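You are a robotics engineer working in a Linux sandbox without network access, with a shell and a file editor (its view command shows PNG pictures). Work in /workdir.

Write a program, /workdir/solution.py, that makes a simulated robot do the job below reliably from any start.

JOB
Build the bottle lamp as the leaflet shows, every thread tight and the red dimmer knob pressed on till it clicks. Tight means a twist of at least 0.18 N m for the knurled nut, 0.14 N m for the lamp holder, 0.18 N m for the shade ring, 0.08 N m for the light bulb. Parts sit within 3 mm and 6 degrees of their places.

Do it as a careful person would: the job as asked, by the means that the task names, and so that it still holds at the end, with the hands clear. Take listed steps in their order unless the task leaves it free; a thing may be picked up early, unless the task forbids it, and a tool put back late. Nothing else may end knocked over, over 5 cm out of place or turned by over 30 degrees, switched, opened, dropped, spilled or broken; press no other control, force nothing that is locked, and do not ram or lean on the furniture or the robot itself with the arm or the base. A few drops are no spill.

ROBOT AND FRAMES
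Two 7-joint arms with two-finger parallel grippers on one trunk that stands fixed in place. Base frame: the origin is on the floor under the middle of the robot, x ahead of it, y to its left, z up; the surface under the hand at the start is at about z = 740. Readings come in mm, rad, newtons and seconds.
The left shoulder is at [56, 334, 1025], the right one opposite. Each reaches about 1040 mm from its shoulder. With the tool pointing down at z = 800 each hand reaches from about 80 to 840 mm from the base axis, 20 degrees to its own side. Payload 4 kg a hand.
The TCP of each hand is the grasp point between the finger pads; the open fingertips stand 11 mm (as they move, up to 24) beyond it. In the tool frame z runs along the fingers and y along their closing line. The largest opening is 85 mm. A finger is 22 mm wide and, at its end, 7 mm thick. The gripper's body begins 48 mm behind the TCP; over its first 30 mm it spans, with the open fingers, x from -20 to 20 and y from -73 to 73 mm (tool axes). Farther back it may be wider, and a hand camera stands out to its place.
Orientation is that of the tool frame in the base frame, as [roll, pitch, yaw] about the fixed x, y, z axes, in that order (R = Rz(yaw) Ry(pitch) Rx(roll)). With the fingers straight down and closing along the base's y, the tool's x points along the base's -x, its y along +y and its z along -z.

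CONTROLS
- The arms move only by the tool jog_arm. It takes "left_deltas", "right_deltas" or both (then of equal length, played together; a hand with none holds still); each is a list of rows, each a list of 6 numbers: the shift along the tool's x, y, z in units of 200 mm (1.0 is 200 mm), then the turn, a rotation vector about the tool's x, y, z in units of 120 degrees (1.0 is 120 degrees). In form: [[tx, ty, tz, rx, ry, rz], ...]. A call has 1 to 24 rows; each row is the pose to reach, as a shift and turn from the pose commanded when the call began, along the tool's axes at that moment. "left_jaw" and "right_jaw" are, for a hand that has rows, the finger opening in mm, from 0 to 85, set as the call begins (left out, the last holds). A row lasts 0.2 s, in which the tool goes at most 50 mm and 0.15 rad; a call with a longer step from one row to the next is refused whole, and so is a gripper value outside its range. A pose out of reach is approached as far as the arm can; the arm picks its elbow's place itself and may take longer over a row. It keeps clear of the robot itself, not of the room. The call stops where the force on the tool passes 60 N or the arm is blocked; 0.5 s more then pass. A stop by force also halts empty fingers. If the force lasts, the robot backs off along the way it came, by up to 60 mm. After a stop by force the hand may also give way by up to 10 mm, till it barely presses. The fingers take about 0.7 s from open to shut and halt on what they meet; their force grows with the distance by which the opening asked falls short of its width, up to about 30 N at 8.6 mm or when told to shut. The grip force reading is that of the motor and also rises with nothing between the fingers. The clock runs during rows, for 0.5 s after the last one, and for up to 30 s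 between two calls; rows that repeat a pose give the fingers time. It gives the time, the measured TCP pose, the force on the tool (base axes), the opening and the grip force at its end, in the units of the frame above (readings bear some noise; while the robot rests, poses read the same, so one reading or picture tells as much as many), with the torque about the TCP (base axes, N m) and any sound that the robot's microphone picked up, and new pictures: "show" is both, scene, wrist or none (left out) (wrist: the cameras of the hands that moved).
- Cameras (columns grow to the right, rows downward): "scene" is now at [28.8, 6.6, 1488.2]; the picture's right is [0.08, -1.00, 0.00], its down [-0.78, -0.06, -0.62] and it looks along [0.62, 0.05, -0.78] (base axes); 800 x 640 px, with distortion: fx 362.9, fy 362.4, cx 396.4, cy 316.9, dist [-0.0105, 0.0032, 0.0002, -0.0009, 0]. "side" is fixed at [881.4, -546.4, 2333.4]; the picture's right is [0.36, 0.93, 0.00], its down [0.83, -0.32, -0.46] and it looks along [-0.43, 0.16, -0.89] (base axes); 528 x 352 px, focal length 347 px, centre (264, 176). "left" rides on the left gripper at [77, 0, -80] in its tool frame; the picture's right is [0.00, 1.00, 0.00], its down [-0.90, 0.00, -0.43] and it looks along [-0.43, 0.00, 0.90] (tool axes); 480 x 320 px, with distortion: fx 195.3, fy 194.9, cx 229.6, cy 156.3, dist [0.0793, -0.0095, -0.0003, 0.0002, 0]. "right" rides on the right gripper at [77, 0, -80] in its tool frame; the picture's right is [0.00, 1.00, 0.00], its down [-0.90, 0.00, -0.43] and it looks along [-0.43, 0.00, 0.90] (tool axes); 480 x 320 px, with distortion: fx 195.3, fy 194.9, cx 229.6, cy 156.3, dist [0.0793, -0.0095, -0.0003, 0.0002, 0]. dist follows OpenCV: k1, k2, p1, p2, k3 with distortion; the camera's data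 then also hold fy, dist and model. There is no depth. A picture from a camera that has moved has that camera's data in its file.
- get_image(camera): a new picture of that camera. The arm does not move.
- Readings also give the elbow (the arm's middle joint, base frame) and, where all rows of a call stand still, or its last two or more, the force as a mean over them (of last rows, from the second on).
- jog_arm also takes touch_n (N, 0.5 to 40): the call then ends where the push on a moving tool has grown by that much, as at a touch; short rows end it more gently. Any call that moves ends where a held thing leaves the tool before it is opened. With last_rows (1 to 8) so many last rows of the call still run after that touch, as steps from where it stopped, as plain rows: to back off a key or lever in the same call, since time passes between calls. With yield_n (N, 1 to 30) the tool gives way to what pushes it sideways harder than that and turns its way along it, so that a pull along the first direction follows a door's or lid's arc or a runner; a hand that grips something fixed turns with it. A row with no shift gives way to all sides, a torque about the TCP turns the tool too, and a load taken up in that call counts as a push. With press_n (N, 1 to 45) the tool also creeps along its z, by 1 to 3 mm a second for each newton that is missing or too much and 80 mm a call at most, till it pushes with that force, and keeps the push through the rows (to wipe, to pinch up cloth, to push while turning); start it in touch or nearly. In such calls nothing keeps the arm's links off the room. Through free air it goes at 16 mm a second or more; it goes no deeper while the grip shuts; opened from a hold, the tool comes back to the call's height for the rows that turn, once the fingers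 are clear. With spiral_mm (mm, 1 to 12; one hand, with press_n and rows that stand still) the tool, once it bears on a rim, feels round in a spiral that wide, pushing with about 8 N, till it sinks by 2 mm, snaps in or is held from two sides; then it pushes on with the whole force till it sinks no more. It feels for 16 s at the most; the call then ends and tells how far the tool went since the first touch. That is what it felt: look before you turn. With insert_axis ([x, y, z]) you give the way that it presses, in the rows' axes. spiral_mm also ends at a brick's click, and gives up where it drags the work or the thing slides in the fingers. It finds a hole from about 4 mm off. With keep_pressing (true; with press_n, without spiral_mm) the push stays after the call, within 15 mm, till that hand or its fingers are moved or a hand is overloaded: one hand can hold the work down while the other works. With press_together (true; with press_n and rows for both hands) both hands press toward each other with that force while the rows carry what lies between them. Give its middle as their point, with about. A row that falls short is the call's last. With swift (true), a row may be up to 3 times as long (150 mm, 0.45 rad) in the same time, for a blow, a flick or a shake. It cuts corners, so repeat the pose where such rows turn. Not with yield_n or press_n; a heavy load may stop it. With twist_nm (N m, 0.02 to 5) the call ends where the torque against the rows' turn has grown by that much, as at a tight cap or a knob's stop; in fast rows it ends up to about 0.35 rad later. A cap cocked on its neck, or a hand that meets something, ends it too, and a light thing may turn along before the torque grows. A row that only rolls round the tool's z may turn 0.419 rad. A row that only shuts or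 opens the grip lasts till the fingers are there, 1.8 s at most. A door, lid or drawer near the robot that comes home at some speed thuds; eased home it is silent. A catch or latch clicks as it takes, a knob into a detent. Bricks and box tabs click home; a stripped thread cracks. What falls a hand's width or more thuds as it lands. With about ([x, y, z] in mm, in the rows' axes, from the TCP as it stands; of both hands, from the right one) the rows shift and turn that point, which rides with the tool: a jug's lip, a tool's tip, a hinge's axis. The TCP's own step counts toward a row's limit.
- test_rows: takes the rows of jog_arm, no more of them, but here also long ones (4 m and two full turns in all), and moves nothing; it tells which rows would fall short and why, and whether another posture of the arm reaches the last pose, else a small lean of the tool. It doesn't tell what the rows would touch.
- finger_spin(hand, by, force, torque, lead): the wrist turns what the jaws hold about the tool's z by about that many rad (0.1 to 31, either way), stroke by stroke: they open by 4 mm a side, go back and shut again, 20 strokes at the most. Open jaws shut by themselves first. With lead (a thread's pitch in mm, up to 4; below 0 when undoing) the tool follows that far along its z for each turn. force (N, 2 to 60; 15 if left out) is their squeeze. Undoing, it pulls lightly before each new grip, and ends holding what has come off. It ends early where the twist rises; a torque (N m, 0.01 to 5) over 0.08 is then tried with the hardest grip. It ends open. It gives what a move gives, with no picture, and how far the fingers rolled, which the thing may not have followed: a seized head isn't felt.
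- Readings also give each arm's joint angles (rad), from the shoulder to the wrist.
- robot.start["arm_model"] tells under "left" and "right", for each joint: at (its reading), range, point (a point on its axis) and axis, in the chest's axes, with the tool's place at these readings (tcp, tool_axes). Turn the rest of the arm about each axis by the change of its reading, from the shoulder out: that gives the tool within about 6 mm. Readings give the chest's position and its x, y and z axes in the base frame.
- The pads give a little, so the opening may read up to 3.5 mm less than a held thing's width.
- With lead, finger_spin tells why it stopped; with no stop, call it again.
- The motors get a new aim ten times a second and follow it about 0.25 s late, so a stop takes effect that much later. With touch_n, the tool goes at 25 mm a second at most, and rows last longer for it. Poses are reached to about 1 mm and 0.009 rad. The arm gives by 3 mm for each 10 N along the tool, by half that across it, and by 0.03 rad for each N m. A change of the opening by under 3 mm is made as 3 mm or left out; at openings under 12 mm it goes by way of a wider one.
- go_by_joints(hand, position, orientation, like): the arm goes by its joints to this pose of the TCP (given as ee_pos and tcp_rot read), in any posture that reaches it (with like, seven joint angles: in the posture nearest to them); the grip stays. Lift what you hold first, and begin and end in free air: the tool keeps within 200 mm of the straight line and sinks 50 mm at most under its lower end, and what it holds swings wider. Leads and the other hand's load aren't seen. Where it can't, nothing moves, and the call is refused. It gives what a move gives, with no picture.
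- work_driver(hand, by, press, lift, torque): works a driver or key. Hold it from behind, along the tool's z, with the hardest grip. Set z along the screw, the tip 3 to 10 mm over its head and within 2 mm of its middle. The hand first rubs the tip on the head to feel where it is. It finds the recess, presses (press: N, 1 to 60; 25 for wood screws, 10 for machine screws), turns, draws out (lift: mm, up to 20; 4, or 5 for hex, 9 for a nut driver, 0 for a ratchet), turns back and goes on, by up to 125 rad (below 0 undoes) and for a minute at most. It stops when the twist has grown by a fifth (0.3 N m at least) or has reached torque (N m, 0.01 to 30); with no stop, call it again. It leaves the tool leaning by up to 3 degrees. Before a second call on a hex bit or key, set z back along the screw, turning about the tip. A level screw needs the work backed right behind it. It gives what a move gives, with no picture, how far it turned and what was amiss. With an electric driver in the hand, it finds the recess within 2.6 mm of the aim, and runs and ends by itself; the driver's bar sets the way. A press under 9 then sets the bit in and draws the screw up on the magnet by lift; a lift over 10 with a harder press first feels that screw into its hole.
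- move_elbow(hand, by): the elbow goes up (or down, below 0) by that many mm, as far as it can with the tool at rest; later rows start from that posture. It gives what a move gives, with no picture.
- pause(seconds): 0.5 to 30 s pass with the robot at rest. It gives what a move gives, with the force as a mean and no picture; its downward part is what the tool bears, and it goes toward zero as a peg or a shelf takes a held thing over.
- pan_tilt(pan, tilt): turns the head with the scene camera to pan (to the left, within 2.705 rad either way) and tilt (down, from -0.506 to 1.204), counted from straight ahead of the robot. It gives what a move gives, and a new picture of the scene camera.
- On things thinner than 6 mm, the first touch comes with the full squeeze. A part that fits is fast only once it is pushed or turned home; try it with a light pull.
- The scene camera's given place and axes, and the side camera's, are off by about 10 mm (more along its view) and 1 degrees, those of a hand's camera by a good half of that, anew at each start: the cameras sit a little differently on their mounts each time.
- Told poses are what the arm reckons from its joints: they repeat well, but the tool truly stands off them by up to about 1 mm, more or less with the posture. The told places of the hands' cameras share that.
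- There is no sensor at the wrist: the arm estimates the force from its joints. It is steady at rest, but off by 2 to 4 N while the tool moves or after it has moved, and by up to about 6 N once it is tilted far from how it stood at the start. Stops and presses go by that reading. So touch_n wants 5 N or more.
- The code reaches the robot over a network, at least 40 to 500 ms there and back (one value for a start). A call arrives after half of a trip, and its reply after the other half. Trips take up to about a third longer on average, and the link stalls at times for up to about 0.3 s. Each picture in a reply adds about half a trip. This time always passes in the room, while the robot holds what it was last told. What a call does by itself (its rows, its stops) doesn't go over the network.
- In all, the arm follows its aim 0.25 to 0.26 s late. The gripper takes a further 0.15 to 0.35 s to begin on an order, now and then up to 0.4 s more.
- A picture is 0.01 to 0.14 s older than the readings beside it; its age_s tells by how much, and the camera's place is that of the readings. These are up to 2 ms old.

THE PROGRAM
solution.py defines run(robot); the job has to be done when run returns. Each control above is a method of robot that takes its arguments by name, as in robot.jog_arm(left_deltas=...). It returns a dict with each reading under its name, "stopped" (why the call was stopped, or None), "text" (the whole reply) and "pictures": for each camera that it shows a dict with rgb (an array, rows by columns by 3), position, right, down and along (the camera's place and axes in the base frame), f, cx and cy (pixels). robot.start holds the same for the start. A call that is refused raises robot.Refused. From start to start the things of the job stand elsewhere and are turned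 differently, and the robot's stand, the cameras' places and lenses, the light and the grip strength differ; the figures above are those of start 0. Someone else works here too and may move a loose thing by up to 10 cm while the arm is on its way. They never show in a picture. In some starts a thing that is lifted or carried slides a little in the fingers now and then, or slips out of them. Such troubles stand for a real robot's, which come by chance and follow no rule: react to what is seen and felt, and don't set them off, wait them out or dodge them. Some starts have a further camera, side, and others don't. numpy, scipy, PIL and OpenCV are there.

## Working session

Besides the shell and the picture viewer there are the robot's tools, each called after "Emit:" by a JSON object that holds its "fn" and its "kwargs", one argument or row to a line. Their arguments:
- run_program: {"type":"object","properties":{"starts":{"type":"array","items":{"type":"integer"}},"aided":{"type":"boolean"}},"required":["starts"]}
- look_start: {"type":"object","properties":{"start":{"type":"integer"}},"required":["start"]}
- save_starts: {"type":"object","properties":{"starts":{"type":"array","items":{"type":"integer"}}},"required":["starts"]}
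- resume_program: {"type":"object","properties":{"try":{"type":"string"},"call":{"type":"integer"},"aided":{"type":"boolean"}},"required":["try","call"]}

Start 0 reads:
time: 0.0
left_ee_pos: [444.5, 313.5, 1072.0]
left_tcp_rot: [3.138, 0.003, -3.138]
left_contact_force: [0.0, 0.0, 0.0]
left_moment: [0.0, 0.0, 0.0]
left_grip_width: 85.1
left_grip_force: 0.1
left_joint angles: [-0.85, 0.494, -1.396, 1.548, 0.49, 1.506, 2.585]
left_elbow: [180.0, 483.0, 1397.9]
right_ee_pos: [533.6, -101.5, 1014.7]
right_tcp_rot: [-3.141, 0.0, -3.14]
right_contact_force: [0.0, 0.0, 0.0]
right_moment: [0.0, 0.0, 0.0]
right_grip_width: 85.1
right_grip_force: 0.0
right_joint angles: [0.154, 0.604, -0.552, 1.208, 0.305, 1.41, 2.47]
right_elbow: [295.1, -300.2, 1372.9]
chest position: [-0.1, -0.1, 1024.9]
chest axes: [[1.0, 0.0004, 0.0], [-0.0004, 1.0, 0.0], [0.0, 0.0, 1.0]]
head pan, tilt: [0.077, 0.899]
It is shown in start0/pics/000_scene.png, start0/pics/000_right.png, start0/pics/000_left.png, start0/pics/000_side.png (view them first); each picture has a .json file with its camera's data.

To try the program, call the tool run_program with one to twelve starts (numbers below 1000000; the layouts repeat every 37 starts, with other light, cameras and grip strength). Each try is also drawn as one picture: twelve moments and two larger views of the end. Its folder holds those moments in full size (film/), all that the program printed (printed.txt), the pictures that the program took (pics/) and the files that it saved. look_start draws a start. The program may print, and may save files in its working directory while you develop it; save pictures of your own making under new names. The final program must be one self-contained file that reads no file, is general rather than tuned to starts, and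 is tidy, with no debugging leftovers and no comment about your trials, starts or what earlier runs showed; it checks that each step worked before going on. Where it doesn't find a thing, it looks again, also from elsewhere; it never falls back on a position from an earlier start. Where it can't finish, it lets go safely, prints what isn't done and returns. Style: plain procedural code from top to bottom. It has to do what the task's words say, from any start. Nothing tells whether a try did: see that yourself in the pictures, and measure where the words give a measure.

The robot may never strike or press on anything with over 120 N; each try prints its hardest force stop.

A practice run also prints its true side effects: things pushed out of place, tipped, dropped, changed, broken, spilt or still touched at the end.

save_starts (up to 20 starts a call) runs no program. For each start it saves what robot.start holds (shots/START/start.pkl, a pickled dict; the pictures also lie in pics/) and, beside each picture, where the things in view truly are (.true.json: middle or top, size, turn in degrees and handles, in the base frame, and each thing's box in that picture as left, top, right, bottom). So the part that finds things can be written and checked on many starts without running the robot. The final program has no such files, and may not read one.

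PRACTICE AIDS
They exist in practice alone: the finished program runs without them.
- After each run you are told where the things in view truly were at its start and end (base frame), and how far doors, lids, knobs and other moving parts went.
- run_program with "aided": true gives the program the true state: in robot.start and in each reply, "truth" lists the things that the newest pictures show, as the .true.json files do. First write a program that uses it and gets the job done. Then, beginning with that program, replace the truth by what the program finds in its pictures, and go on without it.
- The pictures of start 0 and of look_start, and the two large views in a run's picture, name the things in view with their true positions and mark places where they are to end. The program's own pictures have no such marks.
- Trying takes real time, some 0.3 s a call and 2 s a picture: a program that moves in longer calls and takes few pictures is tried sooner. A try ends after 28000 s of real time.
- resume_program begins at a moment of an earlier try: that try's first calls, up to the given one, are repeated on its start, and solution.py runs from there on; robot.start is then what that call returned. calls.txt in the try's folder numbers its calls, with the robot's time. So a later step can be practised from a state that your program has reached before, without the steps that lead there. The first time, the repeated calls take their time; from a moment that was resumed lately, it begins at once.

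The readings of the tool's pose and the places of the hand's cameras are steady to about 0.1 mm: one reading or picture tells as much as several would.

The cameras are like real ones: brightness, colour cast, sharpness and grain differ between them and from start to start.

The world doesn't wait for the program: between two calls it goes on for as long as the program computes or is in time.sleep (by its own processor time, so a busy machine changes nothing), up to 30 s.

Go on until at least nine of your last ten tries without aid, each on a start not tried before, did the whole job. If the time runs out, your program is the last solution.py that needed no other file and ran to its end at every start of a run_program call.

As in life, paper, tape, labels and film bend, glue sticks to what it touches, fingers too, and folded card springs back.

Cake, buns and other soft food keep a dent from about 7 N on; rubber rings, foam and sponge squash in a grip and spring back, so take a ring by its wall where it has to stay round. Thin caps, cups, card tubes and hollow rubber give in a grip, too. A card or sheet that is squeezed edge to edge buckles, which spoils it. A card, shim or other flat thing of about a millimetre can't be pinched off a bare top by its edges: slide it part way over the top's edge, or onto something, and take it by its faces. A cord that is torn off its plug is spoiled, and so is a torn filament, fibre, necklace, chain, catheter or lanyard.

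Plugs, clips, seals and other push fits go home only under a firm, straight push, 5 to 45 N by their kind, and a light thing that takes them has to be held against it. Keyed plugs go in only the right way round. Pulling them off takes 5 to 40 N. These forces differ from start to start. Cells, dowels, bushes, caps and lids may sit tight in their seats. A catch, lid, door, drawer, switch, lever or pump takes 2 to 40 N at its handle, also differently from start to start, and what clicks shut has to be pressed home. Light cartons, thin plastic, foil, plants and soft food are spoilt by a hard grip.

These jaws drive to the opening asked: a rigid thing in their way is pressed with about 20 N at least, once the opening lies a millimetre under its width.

```bash
cd /workdir; ls -laR . | head -50; for f in start0/pics/*.json; do echo $f; cat $f; echo; done; nproc; free -g; python3 -V; pip list 2>/dev/null
```

```text
.:
total 16
drwxr-xr-x  4 agent agent 4096 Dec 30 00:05 .
drwxr-xr-x 22 root  root  4096 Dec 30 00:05 ..
drwxr-xr-x  2 agent agent 4096 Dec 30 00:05 pics
drwxr-xr-x  3 agent agent 4096 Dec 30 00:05 start0

./pics:
total 8
drwxr-xr-x 2 agent agent 4096 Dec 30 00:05 .
drwxr-xr-x 4 agent agent 4096 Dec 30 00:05 ..

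./start0:
total 12
drwxr-xr-x 3 agent agent 4096 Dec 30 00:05 .
drwxr-xr-x 4 agent agent 4096 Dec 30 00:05 ..
drwxr-xr-x 2 agent agent 4096 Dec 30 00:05 pics

./start0/pics:
total 1400
drwxr-xr-x 2 agent agent   4096 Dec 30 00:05 .
drwxr-xr-x 3 agent agent   4096 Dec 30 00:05 ..
-rw-r--r-- 1 agent agent    270 Jan  1  1970 000_left.json
-rw-r--r-- 1 agent agent 210081 Jan  1  1970 000_left.png
-rw-r--r-- 1 agent agent    273 Jan  1  1970 000_right.json
-rw-r--r-- 1 agent agent 208866 Jan  1  1970 000_right.png
-rw-r--r-- 1 agent agent    271 Jan  1  1970 000_scene.json
-rw-r--r-- 1 agent agent 640458 Jan  1  1970 000_scene.png
-rw-r--r-- 1 agent agent    194 Jan  1  1970 000_side.json
-rw-r--r-- 1 agent agent 341441 Jan  1  1970 000_side.png
start0/pics/000_left.json
{"position": [366.6, 312.8, 1151.1], "right": [-0.003, 1.0, 0.0041], "down": [0.9017, 0.0009, 0.4324], "along": [0.4323, 0.005, -0.9017], "f": 195.3, "cx": 229.6, "cy": 156.3, "fy": 194.9, "dist": [0.0793, -0.0095, -0.0003, 0.0002, 0], "model": "radial", "age_s": 0.049}
start0/pics/000_right.json
{"position": [456.9, -101.4, 1095.0], "right": [-0.0016, 1.0, 0.0015], "down": [0.9032, 0.0009, 0.4292], "along": [0.4292, 0.0021, -0.9032], "f": 195.3, "cx": 229.6, "cy": 156.3, "fy": 194.9, "dist": [0.0793, -0.0095, -0.0003, 0.0002, 0], "model": "radial", "age_s": 0.041}
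start0/pics/000_scene.json
{"position": [28.8, 6.6, 1488.2], "right": [0.0768, -0.997, 0.0], "down": [-0.7798, -0.0601, -0.6232], "along": [0.6213, 0.0478, -0.7821], "f": 362.9, "cx": 396.4, "cy": 316.9, "fy": 362.4, "dist": [-0.0105, 0.0032, 0.0002, -0.0009, 0], "model": "radial", "age_s": 0.045}
start0/pics/000_side.json
{"position": [881.4, -546.4, 2333.4], "right": [0.358, 0.9337, 0.0], "down": [0.8311, -0.3186, -0.4558], "along": [-0.4256, 0.1632, -0.8901], "f": 347.0, "cx": 264.0, "cy": 176.0, "age_s": 0.04}
2
               total        used        free      shared  buff/cache   available
Mem:               3           0           3           0           0           3
Swap:              0           0           0
Python 3.13.15
```

View /workdir/start0/pics/000_scene.png

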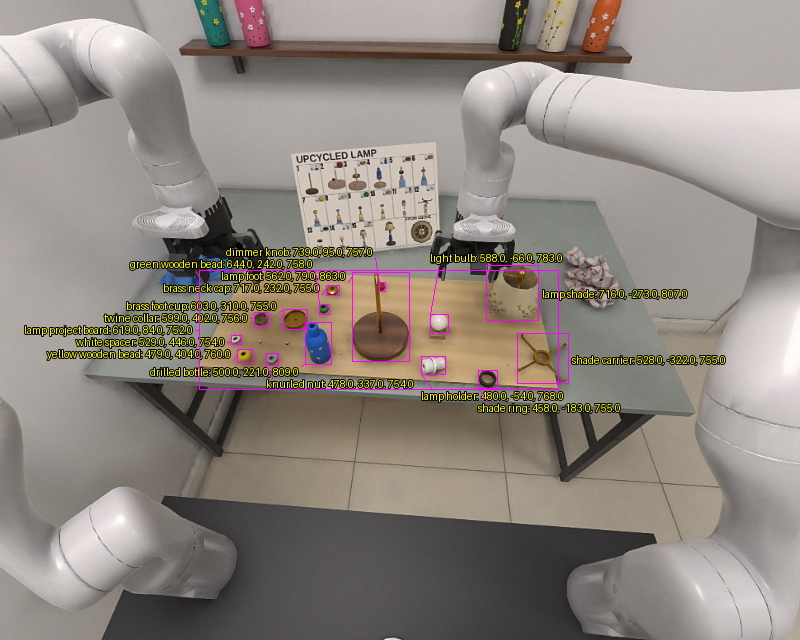

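View /workdir/start0/pics/000_right.png

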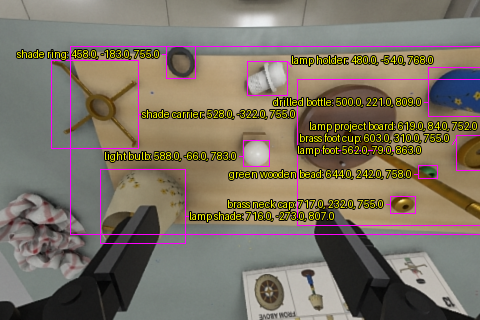

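View /workdir/start0/pics/000_left.png

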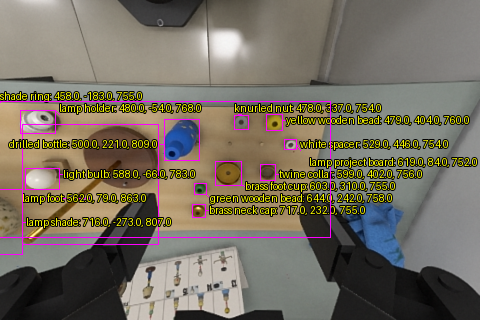

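View /workdir/start0/pics/000_side.png

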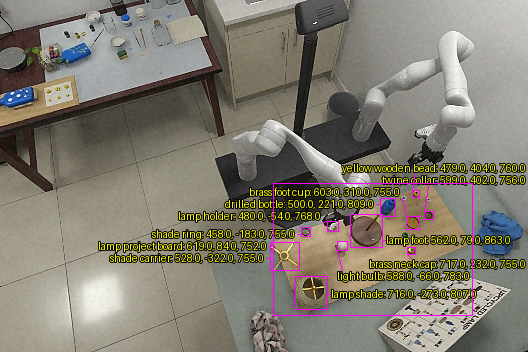

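Emit:
{"fn": "save_starts", "kwargs": {
  "starts": [0,1,2,3,4,5,6,7,8,9,10,11,12,13,14,15,16,17,18,19]
}}

```text
shots/0: start.pkl, pics/000_scene.true.json, pics/000_right.true.json, pics/000_left.true.json, pics/000_side.true.json
shots/1: start.pkl, pics/000_scene.true.json, pics/000_right.true.json, pics/000_left.true.json, pics/000_side.true.json
shots/2: start.pkl, pics/000_scene.true.json, pics/000_right.true.json, pics/000_left.true.json, pics/000_side.true.json
shots/3: start.pkl, pics/000_scene.true.json, pics/000_right.true.json, pics/000_left.true.json, pics/000_side.true.json
shots/4: start.pkl, pics/000_scene.true.json, pics/000_right.true.json, pics/000_left.true.json, pics/000_side.true.json
shots/5: start.pkl, pics/000_scene.true.json, pics/000_right.true.json, pics/000_left.true.json, pics/000_side.true.json
shots/6: start.pkl, pics/000_scene.true.json, pics/000_right.true.json, pics/000_left.true.json, pics/000_side.true.json
shots/7: start.pkl, pics/000_scene.true.json, pics/000_right.true.json, pics/000_left.true.json, pics/000_side.true.json
shots/8: start.pkl, pics/000_scene.true.json, pics/000_right.true.json, pics/000_left.true.json, pics/000_side.true.json
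shots/9: start.pkl, pics/000_scene.true.json, pics/000_right.true.json, pics/000_left.true.json, pics/000_side.true.json
shots/10: start.pkl, pics/000_scene.true.json, pics/000_right.true.json, pics/000_left.true.json, pics/000_side.true.json
shots/11: start.pkl, pics/000_scene.true.json, pics/000_right.true.json, pics/000_left.true.json, pics/000_side.true.json
shots/12: start.pkl, pics/000_scene.true.json, pics/000_right.true.json, pics/000_left.true.json, pics/000_side.true.json
shots/13: start.pkl, pics/000_scene.true.json, pics/000_right.true.json, pics/000_left.true.json, pics/000_side.true.json
shots/14: start.pkl, pics/000_scene.true.json, pics/000_right.true.json, pics/000_left.true.json, pics/000_side.true.json
shots/15: start.pkl, pics/000_scene.true.json, pics/000_right.true.json, pics/000_left.true.json, pics/000_side.true.json
shots/16: start.pkl, pics/000_scene.true.json, pics/000_right.true.json, pics/000_left.true.json, pics/000_side.true.json
shots/17: start.pkl, pics/000_scene.true.json, pics/000_right.true.json, pics/000_left.true.json, pics/000_side.true.json
shots/18: start.pkl, pics/000_scene.true.json, pics/000_right.true.json, pics/000_left.true.json, pics/000_side.true.json
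shots/19: start.pkl, pics/000_scene.true.json, pics/000_right.true.json, pics/000_left.true.json, pics/000_side.true.json
```

```bash
cd /workdir; python3 -c "
import numpy, scipy, PIL, cv2
print(numpy.__version__, scipy.__version__, PIL.__version__, cv2.__version__)
"; python3 -c "import matplotlib; print(matplotlib.__version__)"; python3 -c "import sklearn"; python3 -c "import torch"; which gcc g++ cc; ls shots | head; ls -R shots/0
```

```text
2.3.5 1.16.1 12.3.0 4.12.0
0
1
10
11
12
13
14
15
16
17
shots/0:
pics
start.pkl

shots/0/pics:
000_left.json
000_left.png
000_left.true.json
000_right.json
000_right.png
000_right.true.json
000_scene.json
000_scene.png
000_scene.true.json
000_side.json
000_side.png
000_side.true.jsonTraceback (most recent call last):
  File "<string>", line 1, in <module>
    import matplotlib; print(matplotlib.__version__)
    ^^^^^^^^^^^^^^^^^
ModuleNotFoundError: No module named 'matplotlib'
Traceback (most recent call last):
  File "<string>", line 1, in <module>
    import sklearn
ModuleNotFoundError: No module named 'sklearn'
Traceback (most recent call last):
  File "<string>", line 1, in <module>
    import torch
ModuleNotFoundError: No module named 'torch'
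which: no gcc in (/usr/local/sbin:/usr/local/bin:/usr/sbin:/usr/bin:/sbin:/bin)
which: no g++ in (/usr/local/sbin:/usr/local/bin:/usr/sbin:/usr/bin:/sbin:/bin)
which: no cc in (/usr/local/sbin:/usr/local/bin:/usr/sbin:/usr/bin:/sbin:/bin)
```

```bash
cd /workdir; cat shots/0/pics/000_scene.true.json; echo; python3 -c "
import pickle
s=pickle.load(open('shots/0/start.pkl','rb'))
for k,v in s.items():
    if k=='pictures':
        for c,p in v.items(): print(c,{a:(b if a!='rgb' else b.shape) for a,b in p.items()})
    else: print(k,repr(v))
"
```

```text
{"time_s": 0.0, "things": [{"name": "lamp foot", "centre": [562.0, 79.0, 863.0], "size": [144.0, 144.0, 229.0], "yaw": 94.0, "tilt": 0, "foot_top_z": [749.0, 978.0], "box": [352, 272, 409, 361]}, {"name": "brass foot cup", "centre": [603.0, 310.0, 755.0], "size": [60.0, 60.0, 13.0], "yaw": 179.0, "tilt": 0, "foot_top_z": [749.0, 762.0], "box": [283, 309, 307, 329]}, {"name": "drilled bottle", "centre": [500.0, 221.0, 809.0], "size": [52.0, 52.0, 120.0], "yaw": 153.0, "tilt": 0, "foot_top_z": [749.0, 869.0], "box": [305, 322, 331, 364]}, {"name": "twine collar", "centre": [599.0, 402.0, 756.0], "size": [37.0, 37.0, 14.0], "yaw": 159.0, "tilt": 0, "foot_top_z": [749.0, 763.0], "box": [254, 312, 268, 326]}, {"name": "brass neck cap", "centre": [717.0, 232.0, 755.0], "size": [34.0, 34.0, 13.0], "yaw": 148.0, "tilt": 0, "foot_top_z": [749.0, 762.0], "box": [326, 285, 339, 295]}, {"name": "yellow wooden bead", "centre": [479.0, 404.0, 760.0], "size": [32.0, 30.0, 22.0], "yaw": 124.0, "tilt": 0, "foot_top_z": [749.0, 771.0], "box": [237, 349, 252, 362]}, {"name": "white spacer", "centre": [529.0, 446.0, 754.0], "size": [22.0, 21.0, 10.0], "yaw": -73.0, "tilt": 0, "foot_top_z": [749.0, 759.0], "box": [231, 335, 241, 344]}, {"name":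 "green wooden bead", "centre": [644.0, 242.0, 758.0], "size": [27.0, 26.0, 18.0], "yaw": -87.0, "tilt": 0, "foot_top_z": [749.0, 767.0], "box": [319, 304, 329, 314]}, {"name": "shade carrier", "centre": [528.0, -322.0, 755.0], "size": [115.0, 115.0, 13.0], "yaw": -102.0, "tilt": 0, "foot_top_z": [749.0, 762.0], "box": [517, 333, 568, 383]}, {"name": "lamp shade", "centre": [716.0, -273.0, 807.0], "size": [140.0, 140.0, 116.0], "yaw": 76.0, "tilt": 0, "foot_top_z": [749.0, 865.0], "box": [486, 265, 538, 320]}, {"name": "knurled nut", "centre": [478.0, 337.0, 754.0], "size": [27.0, 26.0, 11.0], "yaw": -162.0, "tilt": 0, "foot_top_z": [749.0, 760.0], "box": [266, 353, 278, 365]}, {"name": "lamp holder", "centre": [480.0, -54.0, 768.0], "size": [42.0, 42.0, 52.0], "yaw": -66.0, "tilt": 104, "foot_top_z": [742.0, 795.0], "box": [421, 356, 445, 374]}, {"name": "shade ring", "centre": [458.0, -183.0, 755.0], "size": [40.0, 40.0, 12.0], "yaw": 73.0, "tilt": 0, "foot_top_z": [749.0, 761.0], "box": [478, 370, 497, 388]}, {"name": "light bulb", "centre": [588.0, -66.0, 783.0], "size": [42.0, 42.0, 69.0], "yaw": -90.0, "tilt": 0, "foot_top_z": [749.0, 818.0], "box": [430, 314, 448, 332]}, {"name": "dimmer knob", "centre": [739.0, 95.0, 757.0], "size": [21.0, 21.0, 16.0], "yaw": -136.0, "tilt": 0, "foot_top_z": [749.0, 764.0], "box": [379, 282, 385, 291]}, {"name": "lamp project board", "centre": [619.0, 84.0, 752.0], "size": [860.0, 340.0, 25.0], "yaw": -90.0, "tilt": 0, "foot_top_z": [740.0, 765.0], "box": [199, 270, 558, 389]}]}
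stopped None
text 'time: 0.0\nleft_ee_pos: [444.5, 313.5, 1072.0]\nleft_tcp_rot: [3.138, 0.003, -3.138]\nleft_contact_force: [0.0, 0.0, 0.0]\nleft_moment: [0.0, 0.0, 0.0]\nleft_grip_width: 85.1\nleft_grip_force: 0.1\nleft_joint angles: [-0.85, 0.494, -1.396, 1.548, 0.49, 1.506, 2.585]\nleft_elbow: [180.0, 483.0, 1397.9]\nright_ee_pos: [533.6, -101.5, 1014.7]\nright_tcp_rot: [-3.141, 0.0, -3.14]\nright_contact_force: [0.0, 0.0, 0.0]\nright_moment: [0.0, 0.0, 0.0]\nright_grip_width: 85.1\nright_grip_force: 0.0\nright_joint angles: [0.154, 0.604, -0.552, 1.208, 0.305, 1.41, 2.47]\nright_elbow: [295.1, -300.2, 1372.9]\nchest position: [-0.1, -0.1, 1024.9]\nchest axes: [[1.0, 0.0004, 0.0], [-0.0004, 1.0, 0.0], [0.0, 0.0, 1.0]]\nhead pan, tilt: [0.077, 0.899]'
time 0.0
left_ee_pos [444.5, 313.5, 1072.0]
left_tcp_rot [3.138, 0.003, -3.138]
left_contact_force [0.0, 0.0, 0.0]
left_moment [0.0, 0.0, 0.0]
left_grip_width 85.1
left_grip_force 0.1
left_joint angles [-0.85, 0.494, -1.396, 1.548, 0.49, 1.506, 2.585]
left_elbow [180.0, 483.0, 1397.9]
right_ee_pos [533.6, -101.5, 1014.7]
right_tcp_rot [-3.141, 0.0, -3.14]
right_contact_force [0.0, 0.0, 0.0]
right_moment [0.0, 0.0, 0.0]
right_grip_width 85.1
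right_grip_force 0.0
right_joint angles [0.154, 0.604, -0.552, 1.208, 0.305, 1.41, 2.47]
right_elbow [295.1, -300.2, 1372.9]
chest position [-0.1, -0.1, 1024.9]
chest axes [[1.0, 0.0004, 0.0], [-0.0004, 1.0, 0.0], [0.0, 0.0, 1.0]]
head pan, tilt [0.077, 0.899]
scene {'position': array([  28.8,    6.6, 1488.2]), 'right': array([ 0.0768, -0.997 ,  0.    ]), 'down': array([-0.7798, -0.0601, -0.6232]), 'along': array([ 0.6213,  0.0478, -0.7821]), 'f': 362.9, 'cx': 396.4, 'cy': 316.9, 'fy': 362.4, 'dist': array([-0.0105,  0.0032,  0.0002, -0.0009,  0.    ]), 'model': 'radial', 'age_s': 0.045, 'rgb': (640, 800, 3)}
right {'position': array([ 456.9, -101.4, 1095. ]), 'right': array([-0.0016,  1.    ,  0.0015]), 'down': array([9.032e-01, 9.000e-04, 4.292e-01]), 'along': array([ 0.4292,  0.0021, -0.9032]), 'f': 195.3, 'cx': 229.6, 'cy': 156.3, 'fy': 194.9, 'dist': array([ 0.0793, -0.0095, -0.0003,  0.0002,  0.    ]), 'model': 'radial', 'age_s': 0.041, 'rgb': (320, 480, 3)}
left {'position': array([ 366.6,  312.8, 1151.1]), 'right': array([-0.003 ,  1.    ,  0.0041]), 'down': array([9.017e-01, 9.000e-04, 4.324e-01]), 'along': array([ 0.4323,  0.005 , -0.9017]), 'f': 195.3, 'cx': 229.6, 'cy': 156.3, 'fy': 194.9, 'dist': array([ 0.0793, -0.0095, -0.0003,  0.0002,  0.    ]), 'model': 'radial', 'age_s': 0.049, 'rgb': (320, 480, 3)}
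side {'position': array([ 881.4, -546.4, 2333.4]), 'right': array([0.358 , 0.9337, 0.    ]), 'down': array([ 0.8311, -0.3186, -0.4558]), 'along': array([-0.4256,  0.1632, -0.8901]), 'f': 347.0, 'cx': 264.0, 'cy': 176.0, 'age_s': 0.04, 'rgb': (352, 528, 3)}
arm_model {'left': {'at': [-0.85085, 0.49428, -1.39557, 1.54793, 0.49131, 1.50692, 2.58431], 'range': [[-3.05433, 3.05433], [-2.19911, 2.19911], [-3.05433, 3.05433], [0.03491, 2.53073], [-3.05433, 3.05433], [-2.04204, 2.04204], [-3.05433, 3.05433]], 'point': [[60.0, 330.0, -128.4], [56.0, 333.5, 0.0], [117.0, 412.8, 185.2], [180.0, 482.9, 373.4], [354.0, 368.5, 363.3], [443.8, 312.7, 356.7], [444.3, 313.0, 189.2]], 'axis': [[0.0, 0.0, -1.0], [-0.7518, 0.6594, 0.0], [0.3128, 0.3567, 0.8803], [0.4405, 0.7666, -0.4672], [0.8484, -0.5256, -0.0626], [0.5269, 0.8499, 0.0041], [0.0033, 0.0028, -1.0]], 'slides': [False, False, False, False, False, False, False], 'tcp': [444.7, 313.4, 47.2], 'tool_axes': [[-1.0, -0.0024, -0.0033], [-0.0024, 1.0, 0.0028], [0.0033, 0.0028, -1.0]]}, 'right': {'at': [0.15359, 0.60476, -0.55083, 1.20759, 0.30578, 1.4097, 2.46999], 'range': [[-3.05433, 3.05433], [-2.19911, 2.19911], [-3.05433, 3.05433], [0.03491, 2.53073], [-3.05433, 3.05433], [-2.04204, 2.04204], [-3.05433, 3.05433]], 'point': [[60.0, -330.0, -128.4], [60.8, -335.3, 0.0], [180.0, -323.3, 173.1], [294.7, -300.1, 348.0], [452.1, -167.0, 316.5], [533.8, -101.7, 299.5], [533.6, -101.5, 132.0]], 'axis': [[0.0, 0.0, 1.0], [-0.153, 0.9882, 0.0], [-0.5618, -0.087, -0.8227], [-0.556, 0.7761, 0.2976], [-0.7722, -0.6147, 0.1606], [-0.6227, 0.7824, 0.0005], [0.0004, -0.0003, 1.0]], 'slides': [False, False, False, False, False, False, False], 'tcp': [533.5, -101.5, -10.0], 'tool_axes': [[-1.0, -0.0007, 0.0004], [-0.0007, 1.0, 0.0003], [-0.0004,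 0.0003, -1.0]]}}
```

View /workdir/shots/0/pics/000_scene.png

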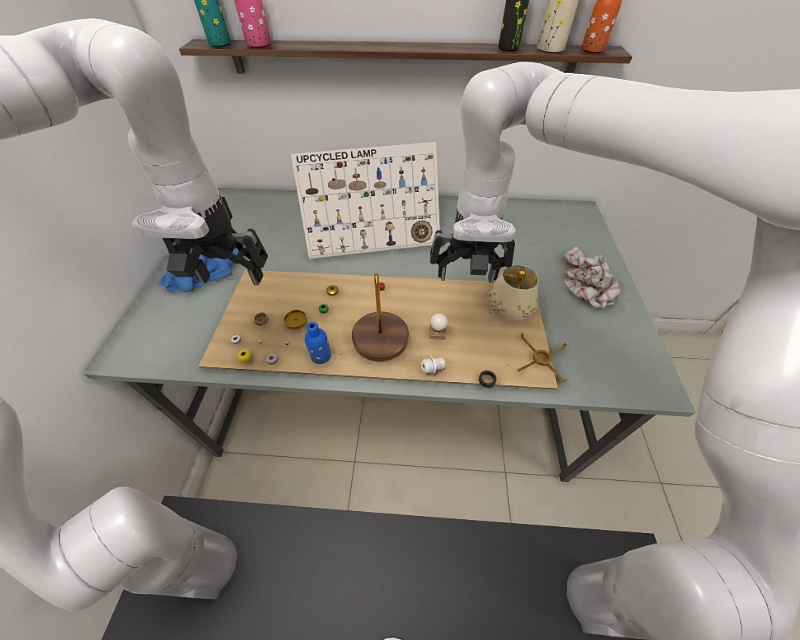

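```bash
cd /workdir; mkdir -p dev tmp; cat > dev/mont.py <<'E'
import sys,cv2,numpy as np
def mont(ims,cols,out,scale=1.0,labels=None):
    ims=[cv2.resize(i,None,fx=scale,fy=scale,interpolation=cv2.INTER_CUBIC if scale>1 else cv2.INTER_AREA) for i in ims]
    h=max(i.shape[0] for i in ims);w=max(i.shape[1] for i in ims)
    rows=(len(ims)+cols-1)//cols
    M=np.zeros((rows*h,cols*w,3),np.uint8)
    for k,i in enumerate(ims):
        r,c=divmod(k,cols);M[r*h:r*h+i.shape[0],c*w:c*w+i.shape[1]]=i
        if labels: cv2.putText(M,str(labels[k]),(c*w+3,r*h+14),cv2.FONT_HERSHEY_SIMPLEX,0.5,(0,255,255),1,cv2.LINE_AA)
    cv2.imwrite(out,M)
if __name__=='__main__':
    out,cols,scale=sys.argv[1],int(sys.argv[2]),float(sys.argv[3])
    mont([cv2.imread(f) for f in sys.argv[4:]],cols,out,scale,[f[-22:] for f in sys.argv[4:]])
E
python3 dev/mont.py tmp/a.png 3 0.8 shots/{1,2,3,4,5,6}/pics/000_scene.png; python3 dev/mont.py tmp/b.png 3 0.8 shots/{7,8,9,10,11,12}/pics/000_scene.png
python3 - <<'E'
import json,glob
for s in range(20):
    d={}
    for f in glob.glob(f'shots/{s}/pics/*.true.json'):
        for t in json.load(open(f))['things']: d[t['name']]=t
    print('---',s,len(glob.glob(f'shots/{s}/pics/*.true.json')))
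    if s<6:
      for n,t in d.items(): print('  ',n,t['centre'],t['size'],t['yaw'],t['tilt'],t['foot_top_z'],{k:v for k,v in t.items() if k not in('name','centre','size','yaw','tilt','foot_top_z','box')})
    else: print(sorted(d))
E
```

```text
--- 0 4
   lamp foot [562.0, 79.0, 863.0] [144.0, 144.0, 229.0] 94.0 0 [749.0, 978.0] {}
   brass foot cup [603.0, 310.0, 755.0] [60.0, 60.0, 13.0] 179.0 0 [749.0, 762.0] {}
   drilled bottle [500.0, 221.0, 809.0] [52.0, 52.0, 120.0] 153.0 0 [749.0, 869.0] {}
   twine collar [599.0, 402.0, 756.0] [37.0, 37.0, 14.0] 159.0 0 [749.0, 763.0] {}
   brass neck cap [717.0, 232.0, 755.0] [34.0, 34.0, 13.0] 148.0 0 [749.0, 762.0] {}
   yellow wooden bead [479.0, 404.0, 760.0] [32.0, 30.0, 22.0] 124.0 0 [749.0, 771.0] {}
   white spacer [529.0, 446.0, 754.0] [22.0, 21.0, 10.0] -73.0 0 [749.0, 759.0] {}
   green wooden bead [644.0, 242.0, 758.0] [27.0, 26.0, 18.0] -87.0 0 [749.0, 767.0] {}
   shade carrier [528.0, -322.0, 755.0] [115.0, 115.0, 13.0] -102.0 0 [749.0, 762.0] {}
   lamp shade [716.0, -273.0, 807.0] [140.0, 140.0, 116.0] 76.0 0 [749.0, 865.0] {}
   knurled nut [478.0, 337.0, 754.0] [27.0, 26.0, 11.0] -162.0 0 [749.0, 760.0] {}
   lamp holder [480.0, -54.0, 768.0] [42.0, 42.0, 52.0] -66.0 104 [742.0, 795.0] {}
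   shade ring [458.0, -183.0, 755.0] [40.0, 40.0, 12.0] 73.0 0 [749.0, 761.0] {}
   light bulb [588.0, -66.0, 783.0] [42.0, 42.0, 69.0] -90.0 0 [749.0, 818.0] {}
   dimmer knob [739.0, 95.0, 757.0] [21.0, 21.0, 16.0] -136.0 0 [749.0, 764.0] {}
   lamp project board [619.0, 84.0, 752.0] [860.0, 340.0, 25.0] -90.0 0 [740.0, 765.0] {}
--- 1 4
   lamp foot [462.0, 39.0, 863.0] [144.0, 144.0, 229.0] -179.0 0 [749.0, 978.0] {}
   brass foot cup [474.0, 327.0, 755.0] [60.0, 60.0, 13.0] -74.0 0 [749.0, 762.0] {}
   drilled bottle [622.0, 232.0, 809.0] [52.0, 52.0, 120.0] -90.0 0 [749.0, 869.0] {}
   twine collar [494.0, 421.0, 756.0] [37.0, 37.0, 14.0] 6.0 0 [749.0, 763.0] {}
   brass neck cap [451.0, 216.0, 755.0] [34.0, 34.0, 13.0] -95.0 0 [749.0, 762.0] {}
   yellow wooden bead [437.0, 455.0, 760.0] [32.0, 30.0, 22.0] -30.0 0 [749.0, 771.0] {}
   white spacer [409.0, 394.0, 754.0] [22.0, 21.0, 10.0] 62.0 0 [749.0, 759.0] {}
   green wooden bead [614.0, 463.0, 758.0] [27.0, 26.0, 18.0] 99.0 0 [749.0, 767.0] {}
   shade carrier [412.0, -298.0, 755.0] [115.0, 115.0, 13.0] 108.0 0 [749.0, 762.0] {}
   lamp shade [608.0, -343.0, 807.0] [140.0, 140.0, 116.0] 93.0 0 [749.0, 865.0] {}
   knurled nut [597.0, 308.0, 754.0] [27.0, 26.0, 11.0] 21.0 0 [749.0, 760.0] {}
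   lamp holder [543.0, -184.0, 768.0] [42.0, 42.0, 52.0] -85.0 104 [742.0, 795.0] {}
   shade ring [641.0, -122.0, 755.0] [40.0, 40.0, 12.0] -62.0 0 [749.0, 761.0] {}
   light bulb [587.0, -36.0, 765.0] [42.0, 42.0, 69.0] 53.0 71 [735.0, 796.0] {}
   dimmer knob [666.0, 19.0, 757.0] [21.0, 21.0, 16.0] -167.0 0 [749.0, 764.0] {}
   lamp project board [522.0, 72.0, 752.0] [860.0, 340.0, 25.0] -90.0 0 [740.0, 765.0] {}
--- 2 4
   lamp foot [563.0, 53.0, 863.0] [144.0, 144.0, 229.0] 12.0 0 [749.0, 978.0] {}
   brass foot cup [475.0, 257.0, 755.0] [60.0, 60.0, 13.0] -96.0 0 [749.0, 762.0] {}
   drilled bottle [572.0, 232.0, 809.0] [52.0, 52.0, 120.0] -90.0 0 [749.0, 869.0] {}
   twine collar [450.0, 381.0, 756.0] [37.0, 37.0, 14.0] 145.0 0 [749.0, 763.0] {}
   brass neck cap [367.0, 390.0, 755.0] [34.0, 34.0, 13.0] 71.0 0 [749.0, 762.0] {}
   yellow wooden bead [533.0, 324.0, 760.0] [32.0, 30.0, 22.0] 51.0 0 [749.0, 771.0] {}
   white spacer [354.0, 338.0, 754.0] [22.0, 21.0, 10.0] -15.0 0 [749.0, 759.0] {}
   green wooden bead [502.0, 460.0, 758.0] [27.0, 26.0, 18.0] 80.0 0 [749.0, 767.0] {}
   shade carrier [398.0, -259.0, 755.0] [115.0, 115.0, 13.0] 144.0 0 [749.0, 762.0] {}
   lamp shade [620.0, -312.0, 805.0] [140.0, 140.0, 116.0] -16.0 6 [738.0, 873.0] {}
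   knurled nut [380.0, 445.0, 754.0] [27.0, 26.0, 11.0] 128.0 0 [749.0, 760.0] {}
   lamp holder [530.0, -134.0, 768.0] [42.0, 42.0, 52.0] -117.0 104 [742.0, 795.0] {}
   shade ring [298.0, 11.0, 754.0] [40.0, 40.0, 12.0] -159.0 26 [737.0, 770.0] {}
   light bulb [390.0, -70.0, 765.0] [42.0, 42.0, 69.0] -114.0 71 [735.0, 796.0] {}
   dimmer knob [611.0, -61.0, 757.0] [21.0, 21.0, 16.0] -18.0 0 [749.0, 764.0] {}
   lamp project board [472.0, 72.0, 752.0] [860.0, 340.0, 25.0] -90.0 0 [740.0, 765.0] {}
--- 3 4
   lamp foot [519.0, 106.0, 863.0] [144.0, 144.0, 229.0] -4.0 0 [749.0, 978.0] {}
   brass foot cup [431.0, 254.0, 755.0] [60.0, 60.0, 13.0] -59.0 0 [749.0, 762.0] {}
   drilled bottle [572.0, 232.0, 809.0] [52.0, 52.0, 120.0] -90.0 0 [749.0, 869.0] {}
   twine collar [534.0, 324.0, 756.0] [37.0, 37.0, 14.0] 89.0 0 [749.0, 763.0] {}
   brass neck cap [316.0, 268.0, 755.0] [34.0, 34.0, 13.0] -3.0 0 [749.0, 762.0] {}
   yellow wooden bead [360.0, 384.0, 760.0] [32.0, 30.0, 22.0] -162.0 0 [749.0, 771.0] {}
   white spacer [559.0, 406.0, 754.0] [22.0, 21.0, 10.0] 12.0 0 [749.0, 759.0] {}
   green wooden bead [411.0, 465.0, 758.0] [27.0, 26.0, 18.0] 138.0 0 [749.0, 767.0] {}
   shade carrier [351.0, -295.0, 755.0] [115.0, 115.0, 13.0] -128.0 0 [749.0, 762.0] {}
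   lamp shade [616.0, -213.0, 807.0] [140.0, 140.0, 116.0] -8.0 0 [749.0, 865.0] {}
   knurled nut [532.0, 485.0, 754.0] [27.0, 26.0, 11.0] -85.0 0 [749.0, 760.0] {}
   lamp holder [362.0, -114.0, 768.0] [42.0, 42.0, 52.0] 160.0 104 [738.0, 799.0] {}
   shade ring [646.0, -7.0, 754.0] [40.0, 40.0, 12.0] -74.0 27 [737.0, 771.0] {}
   light bulb [398.0, -32.0, 765.0] [42.0, 42.0, 69.0] 69.0 72 [732.0, 799.0] {}
   dimmer knob [635.0, 75.0, 757.0] [21.0, 21.0, 16.0] -135.0 0 [749.0, 764.0] {}
   lamp project board [472.0, 72.0, 752.0] [860.0, 340.0, 25.0] -90.0 0 [740.0, 765.0] {}
--- 4 4
   lamp foot [630.0, -23.0, 863.0] [144.0, 144.0, 229.0] 134.0 0 [749.0, 978.0] {}
   brass foot cup [581.0, 146.0, 755.0] [60.0, 60.0, 13.0] -77.0 0 [749.0, 762.0] {}
   drilled bottle [672.0, 132.0, 809.0] [52.0, 52.0, 120.0] -90.0 0 [749.0, 869.0] {}
   twine collar [432.0, 234.0, 756.0] [37.0, 37.0, 14.0] 82.0 0 [749.0, 763.0] {}
   brass neck cap [564.0, 370.0, 755.0] [34.0, 34.0, 13.0] 11.0 0 [749.0, 762.0] {}
   yellow wooden bead [415.0, 178.0, 760.0] [32.0, 30.0, 22.0] -130.0 0 [749.0, 771.0] {}
   white spacer [579.0, 226.0, 754.0] [22.0, 21.0, 10.0] -59.0 0 [749.0, 759.0] {}
   green wooden bead [465.0, 336.0, 758.0] [27.0, 26.0, 18.0] -85.0 0 [749.0, 767.0] {}
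   shade carrier [497.0, -434.0, 755.0] [115.0, 115.0, 13.0] -17.0 0 [749.0, 762.0] {}
   lamp shade [715.0, -408.0, 806.0] [140.0, 140.0, 116.0] -170.0 7 [736.0, 876.0] {}
   knurled nut [656.0, 287.0, 754.0] [27.0, 26.0, 11.0] -71.0 0 [749.0, 760.0] {}
   lamp holder [440.0, -106.0, 768.0] [42.0, 42.0, 52.0] 72.0 104 [742.0, 795.0] {}
   shade ring [396.0, -239.0, 753.0] [40.0, 40.0, 12.0] 118.0 23 [737.0, 769.0] {}
   light bulb [683.0, -218.0, 765.0] [42.0, 42.0, 69.0] -172.0 71 [735.0, 796.0] {}
   dimmer knob [578.0, -191.0, 757.0] [21.0, 21.0, 16.0] -40.0 0 [749.0, 764.0] {}
   lamp project board [572.0, -28.0, 752.0] [860.0, 340.0, 25.0] -90.0 0 [740.0, 765.0] {}
--- 5 4
   lamp foot [640.0, -55.0, 863.0] [144.0, 144.0, 229.0] -115.0 0 [749.0, 978.0] {}
   brass foot cup [415.0, 287.0, 755.0] [60.0, 60.0, 13.0] -80.0 0 [749.0, 762.0] {}
   drilled bottle [553.0, 179.0, 809.0] [52.0, 52.0, 120.0] -32.0 0 [749.0, 869.0] {}
   twine collar [619.0, 379.0, 756.0] [37.0, 37.0, 14.0] -68.0 0 [749.0, 763.0] {}
   brass neck cap [456.0, 121.0, 755.0] [34.0, 34.0, 13.0] 143.0 0 [749.0, 762.0] {}
   yellow wooden bead [402.0, 211.0, 760.0] [32.0, 30.0, 22.0] -9.0 0 [749.0, 771.0] {}
   white spacer [561.0, 314.0, 754.0] [22.0, 21.0, 10.0] 158.0 0 [749.0, 759.0] {}
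   green wooden bead [657.0, 122.0, 758.0] [27.0, 26.0, 18.0] -44.0 0 [749.0, 767.0] {}
   shade carrier [433.0, -399.0, 755.0] [115.0, 115.0, 13.0] -5.0 0 [749.0, 762.0] {}
   lamp shade [710.0, -388.0, 807.0] [140.0, 140.0, 116.0] 16.0 0 [749.0, 865.0] {}
   knurled nut [662.0, 298.0, 754.0] [27.0, 26.0, 11.0] -31.0 0 [749.0, 760.0] {}
   lamp holder [440.0, -217.0, 768.0] [42.0, 42.0, 52.0] 104.0 104 [742.0, 795.0] {}
   shade ring [645.0, -248.0, 755.0] [40.0, 40.0, 12.0] 11.0 0 [749.0, 761.0] {}
   light bulb [484.0, -94.0, 765.0] [42.0, 42.0, 69.0] 108.0 71 [735.0, 796.0] {}
   dimmer knob [485.0, -169.0, 757.0] [21.0, 21.0, 16.0] -63.0 0 [749.0, 764.0] {}
   lamp project board [564.0, -37.0, 752.0] [860.0, 340.0, 25.0] -91.0 0 [740.0, 765.0] {}
--- 6 4
['brass foot cup', 'brass neck cap', 'dimmer knob', 'drilled bottle', 'green wooden bead', 'knurled nut', 'lamp foot', 'lamp holder', 'lamp project board', 'lamp shade', 'light bulb', 'shade carrier', 'shade ring', 'twine collar', 'white spacer', 'yellow wooden bead']
--- 7 4
['brass foot cup', 'brass neck cap', 'dimmer knob', 'drilled bottle', 'green wooden bead', 'knurled nut', 'lamp foot', 'lamp holder', 'lamp project board', 'lamp shade', 'light bulb', 'shade carrier', 'shade ring', 'twine collar', 'white spacer', 'yellow wooden bead']
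--- 8 4
['brass foot cup', 'brass neck cap', 'dimmer knob', 'drilled bottle', 'green wooden bead', 'knurled nut', 'lamp foot', 'lamp holder', 'lamp project board', 'lamp shade', 'light bulb', 'shade carrier', 'shade ring', 'twine collar', 'white spacer', 'yellow wooden bead']
--- 9 4
['brass foot cup', 'brass neck cap', 'dimmer knob', 'drilled bottle', 'green wooden bead', 'knurled nut', 'lamp foot', 'lamp holder', 'lamp project board', 'lamp shade', 'light bulb', 'shade carrier', 'shade ring', 'twine collar', 'white spacer', 'yellow wooden bead']
--- 10 4
['brass foot cup', 'brass neck cap', 'dimmer knob', 'drilled bottle', 'green wooden bead', 'knurled nut', 'lamp foot', 'lamp holder', 'lamp leaflet', 'lamp shade', 'light bulb', 'shade carrier', 'shade ring', 'twine collar', 'white spacer', 'yellow wooden bead']
--- 11 4
['brass foot cup', 'brass neck cap', 'dimmer knob', 'drilled bottle', 'green wooden bead', 'knurled nut', 'lamp foot', 'lamp holder', 'lamp project board', 'lamp shade', 'light bulb', 'shade carrier', 'shade ring', 'twine collar', 'white spacer', 'yellow wooden bead']
--- 12 4
['brass foot cup', 'brass neck cap', 'dimmer knob', 'drilled bottle', 'green wooden bead', 'knurled nut', 'lamp foot', 'lamp holder', 'lamp project board', 'lamp shade', 'light bulb', 'shade carrier', 'shade ring', 'twine collar', 'white spacer', 'yellow wooden bead']
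--- 13 4
['brass foot cup', 'brass neck cap', 'dimmer knob', 'drilled bottle', 'green wooden bead', 'knurled nut', 'lamp foot', 'lamp holder', 'lamp project board', 'lamp shade', 'light bulb', 'shade carrier', 'shade ring', 'twine collar', 'white spacer', 'yellow wooden bead']
--- 14 4
['brass foot cup', 'brass neck cap', 'dimmer knob', 'drilled bottle', 'green wooden bead', 'knurled nut', 'lamp foot', 'lamp holder', 'lamp project board', 'lamp shade', 'light bulb', 'shade carrier', 'shade ring', 'twine collar', 'white spacer', 'yellow wooden bead']
--- 15 4
['brass foot cup', 'brass neck cap', 'dimmer knob', 'drilled bottle', 'green wooden bead', 'knurled nut', 'lamp foot', 'lamp holder', 'lamp project board', 'lamp shade', 'light bulb', 'shade carrier', 'shade ring', 'twine collar', 'white spacer', 'yellow wooden bead']
--- 16 4
['brass foot cup', 'brass neck cap', 'dimmer knob', 'drilled bottle', 'green wooden bead', 'knurled nut', 'lamp foot', 'lamp holder', 'lamp project board', 'lamp shade', 'light bulb', 'shade carrier', 'shade ring', 'twine collar', 'white spacer', 'yellow wooden bead']
--- 17 4
['brass foot cup', 'brass neck cap', 'dimmer knob', 'drilled bottle', 'green wooden bead', 'knurled nut', 'lamp foot', 'lamp holder', 'lamp project board', 'lamp shade', 'light bulb', 'shade carrier', 'shade ring', 'twine collar', 'white spacer', 'yellow wooden bead']
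--- 18 4
['brass foot cup', 'brass neck cap', 'dimmer knob', 'drilled bottle', 'green wooden bead', 'knurled nut', 'lamp foot', 'lamp holder', 'lamp project board', 'lamp shade', 'light bulb', 'shade carrier', 'shade ring', 'twine collar', 'white spacer', 'yellow wooden bead']
--- 19 4
['brass foot cup', 'brass neck cap', 'dimmer knob', 'drilled bottle', 'green wooden bead', 'knurled nut', 'lamp foot', 'lamp holder', 'lamp project board', 'lamp shade', 'light bulb', 'shade carrier', 'shade ring', 'twine collar', 'white spacer', 'yellow wooden bead']
```

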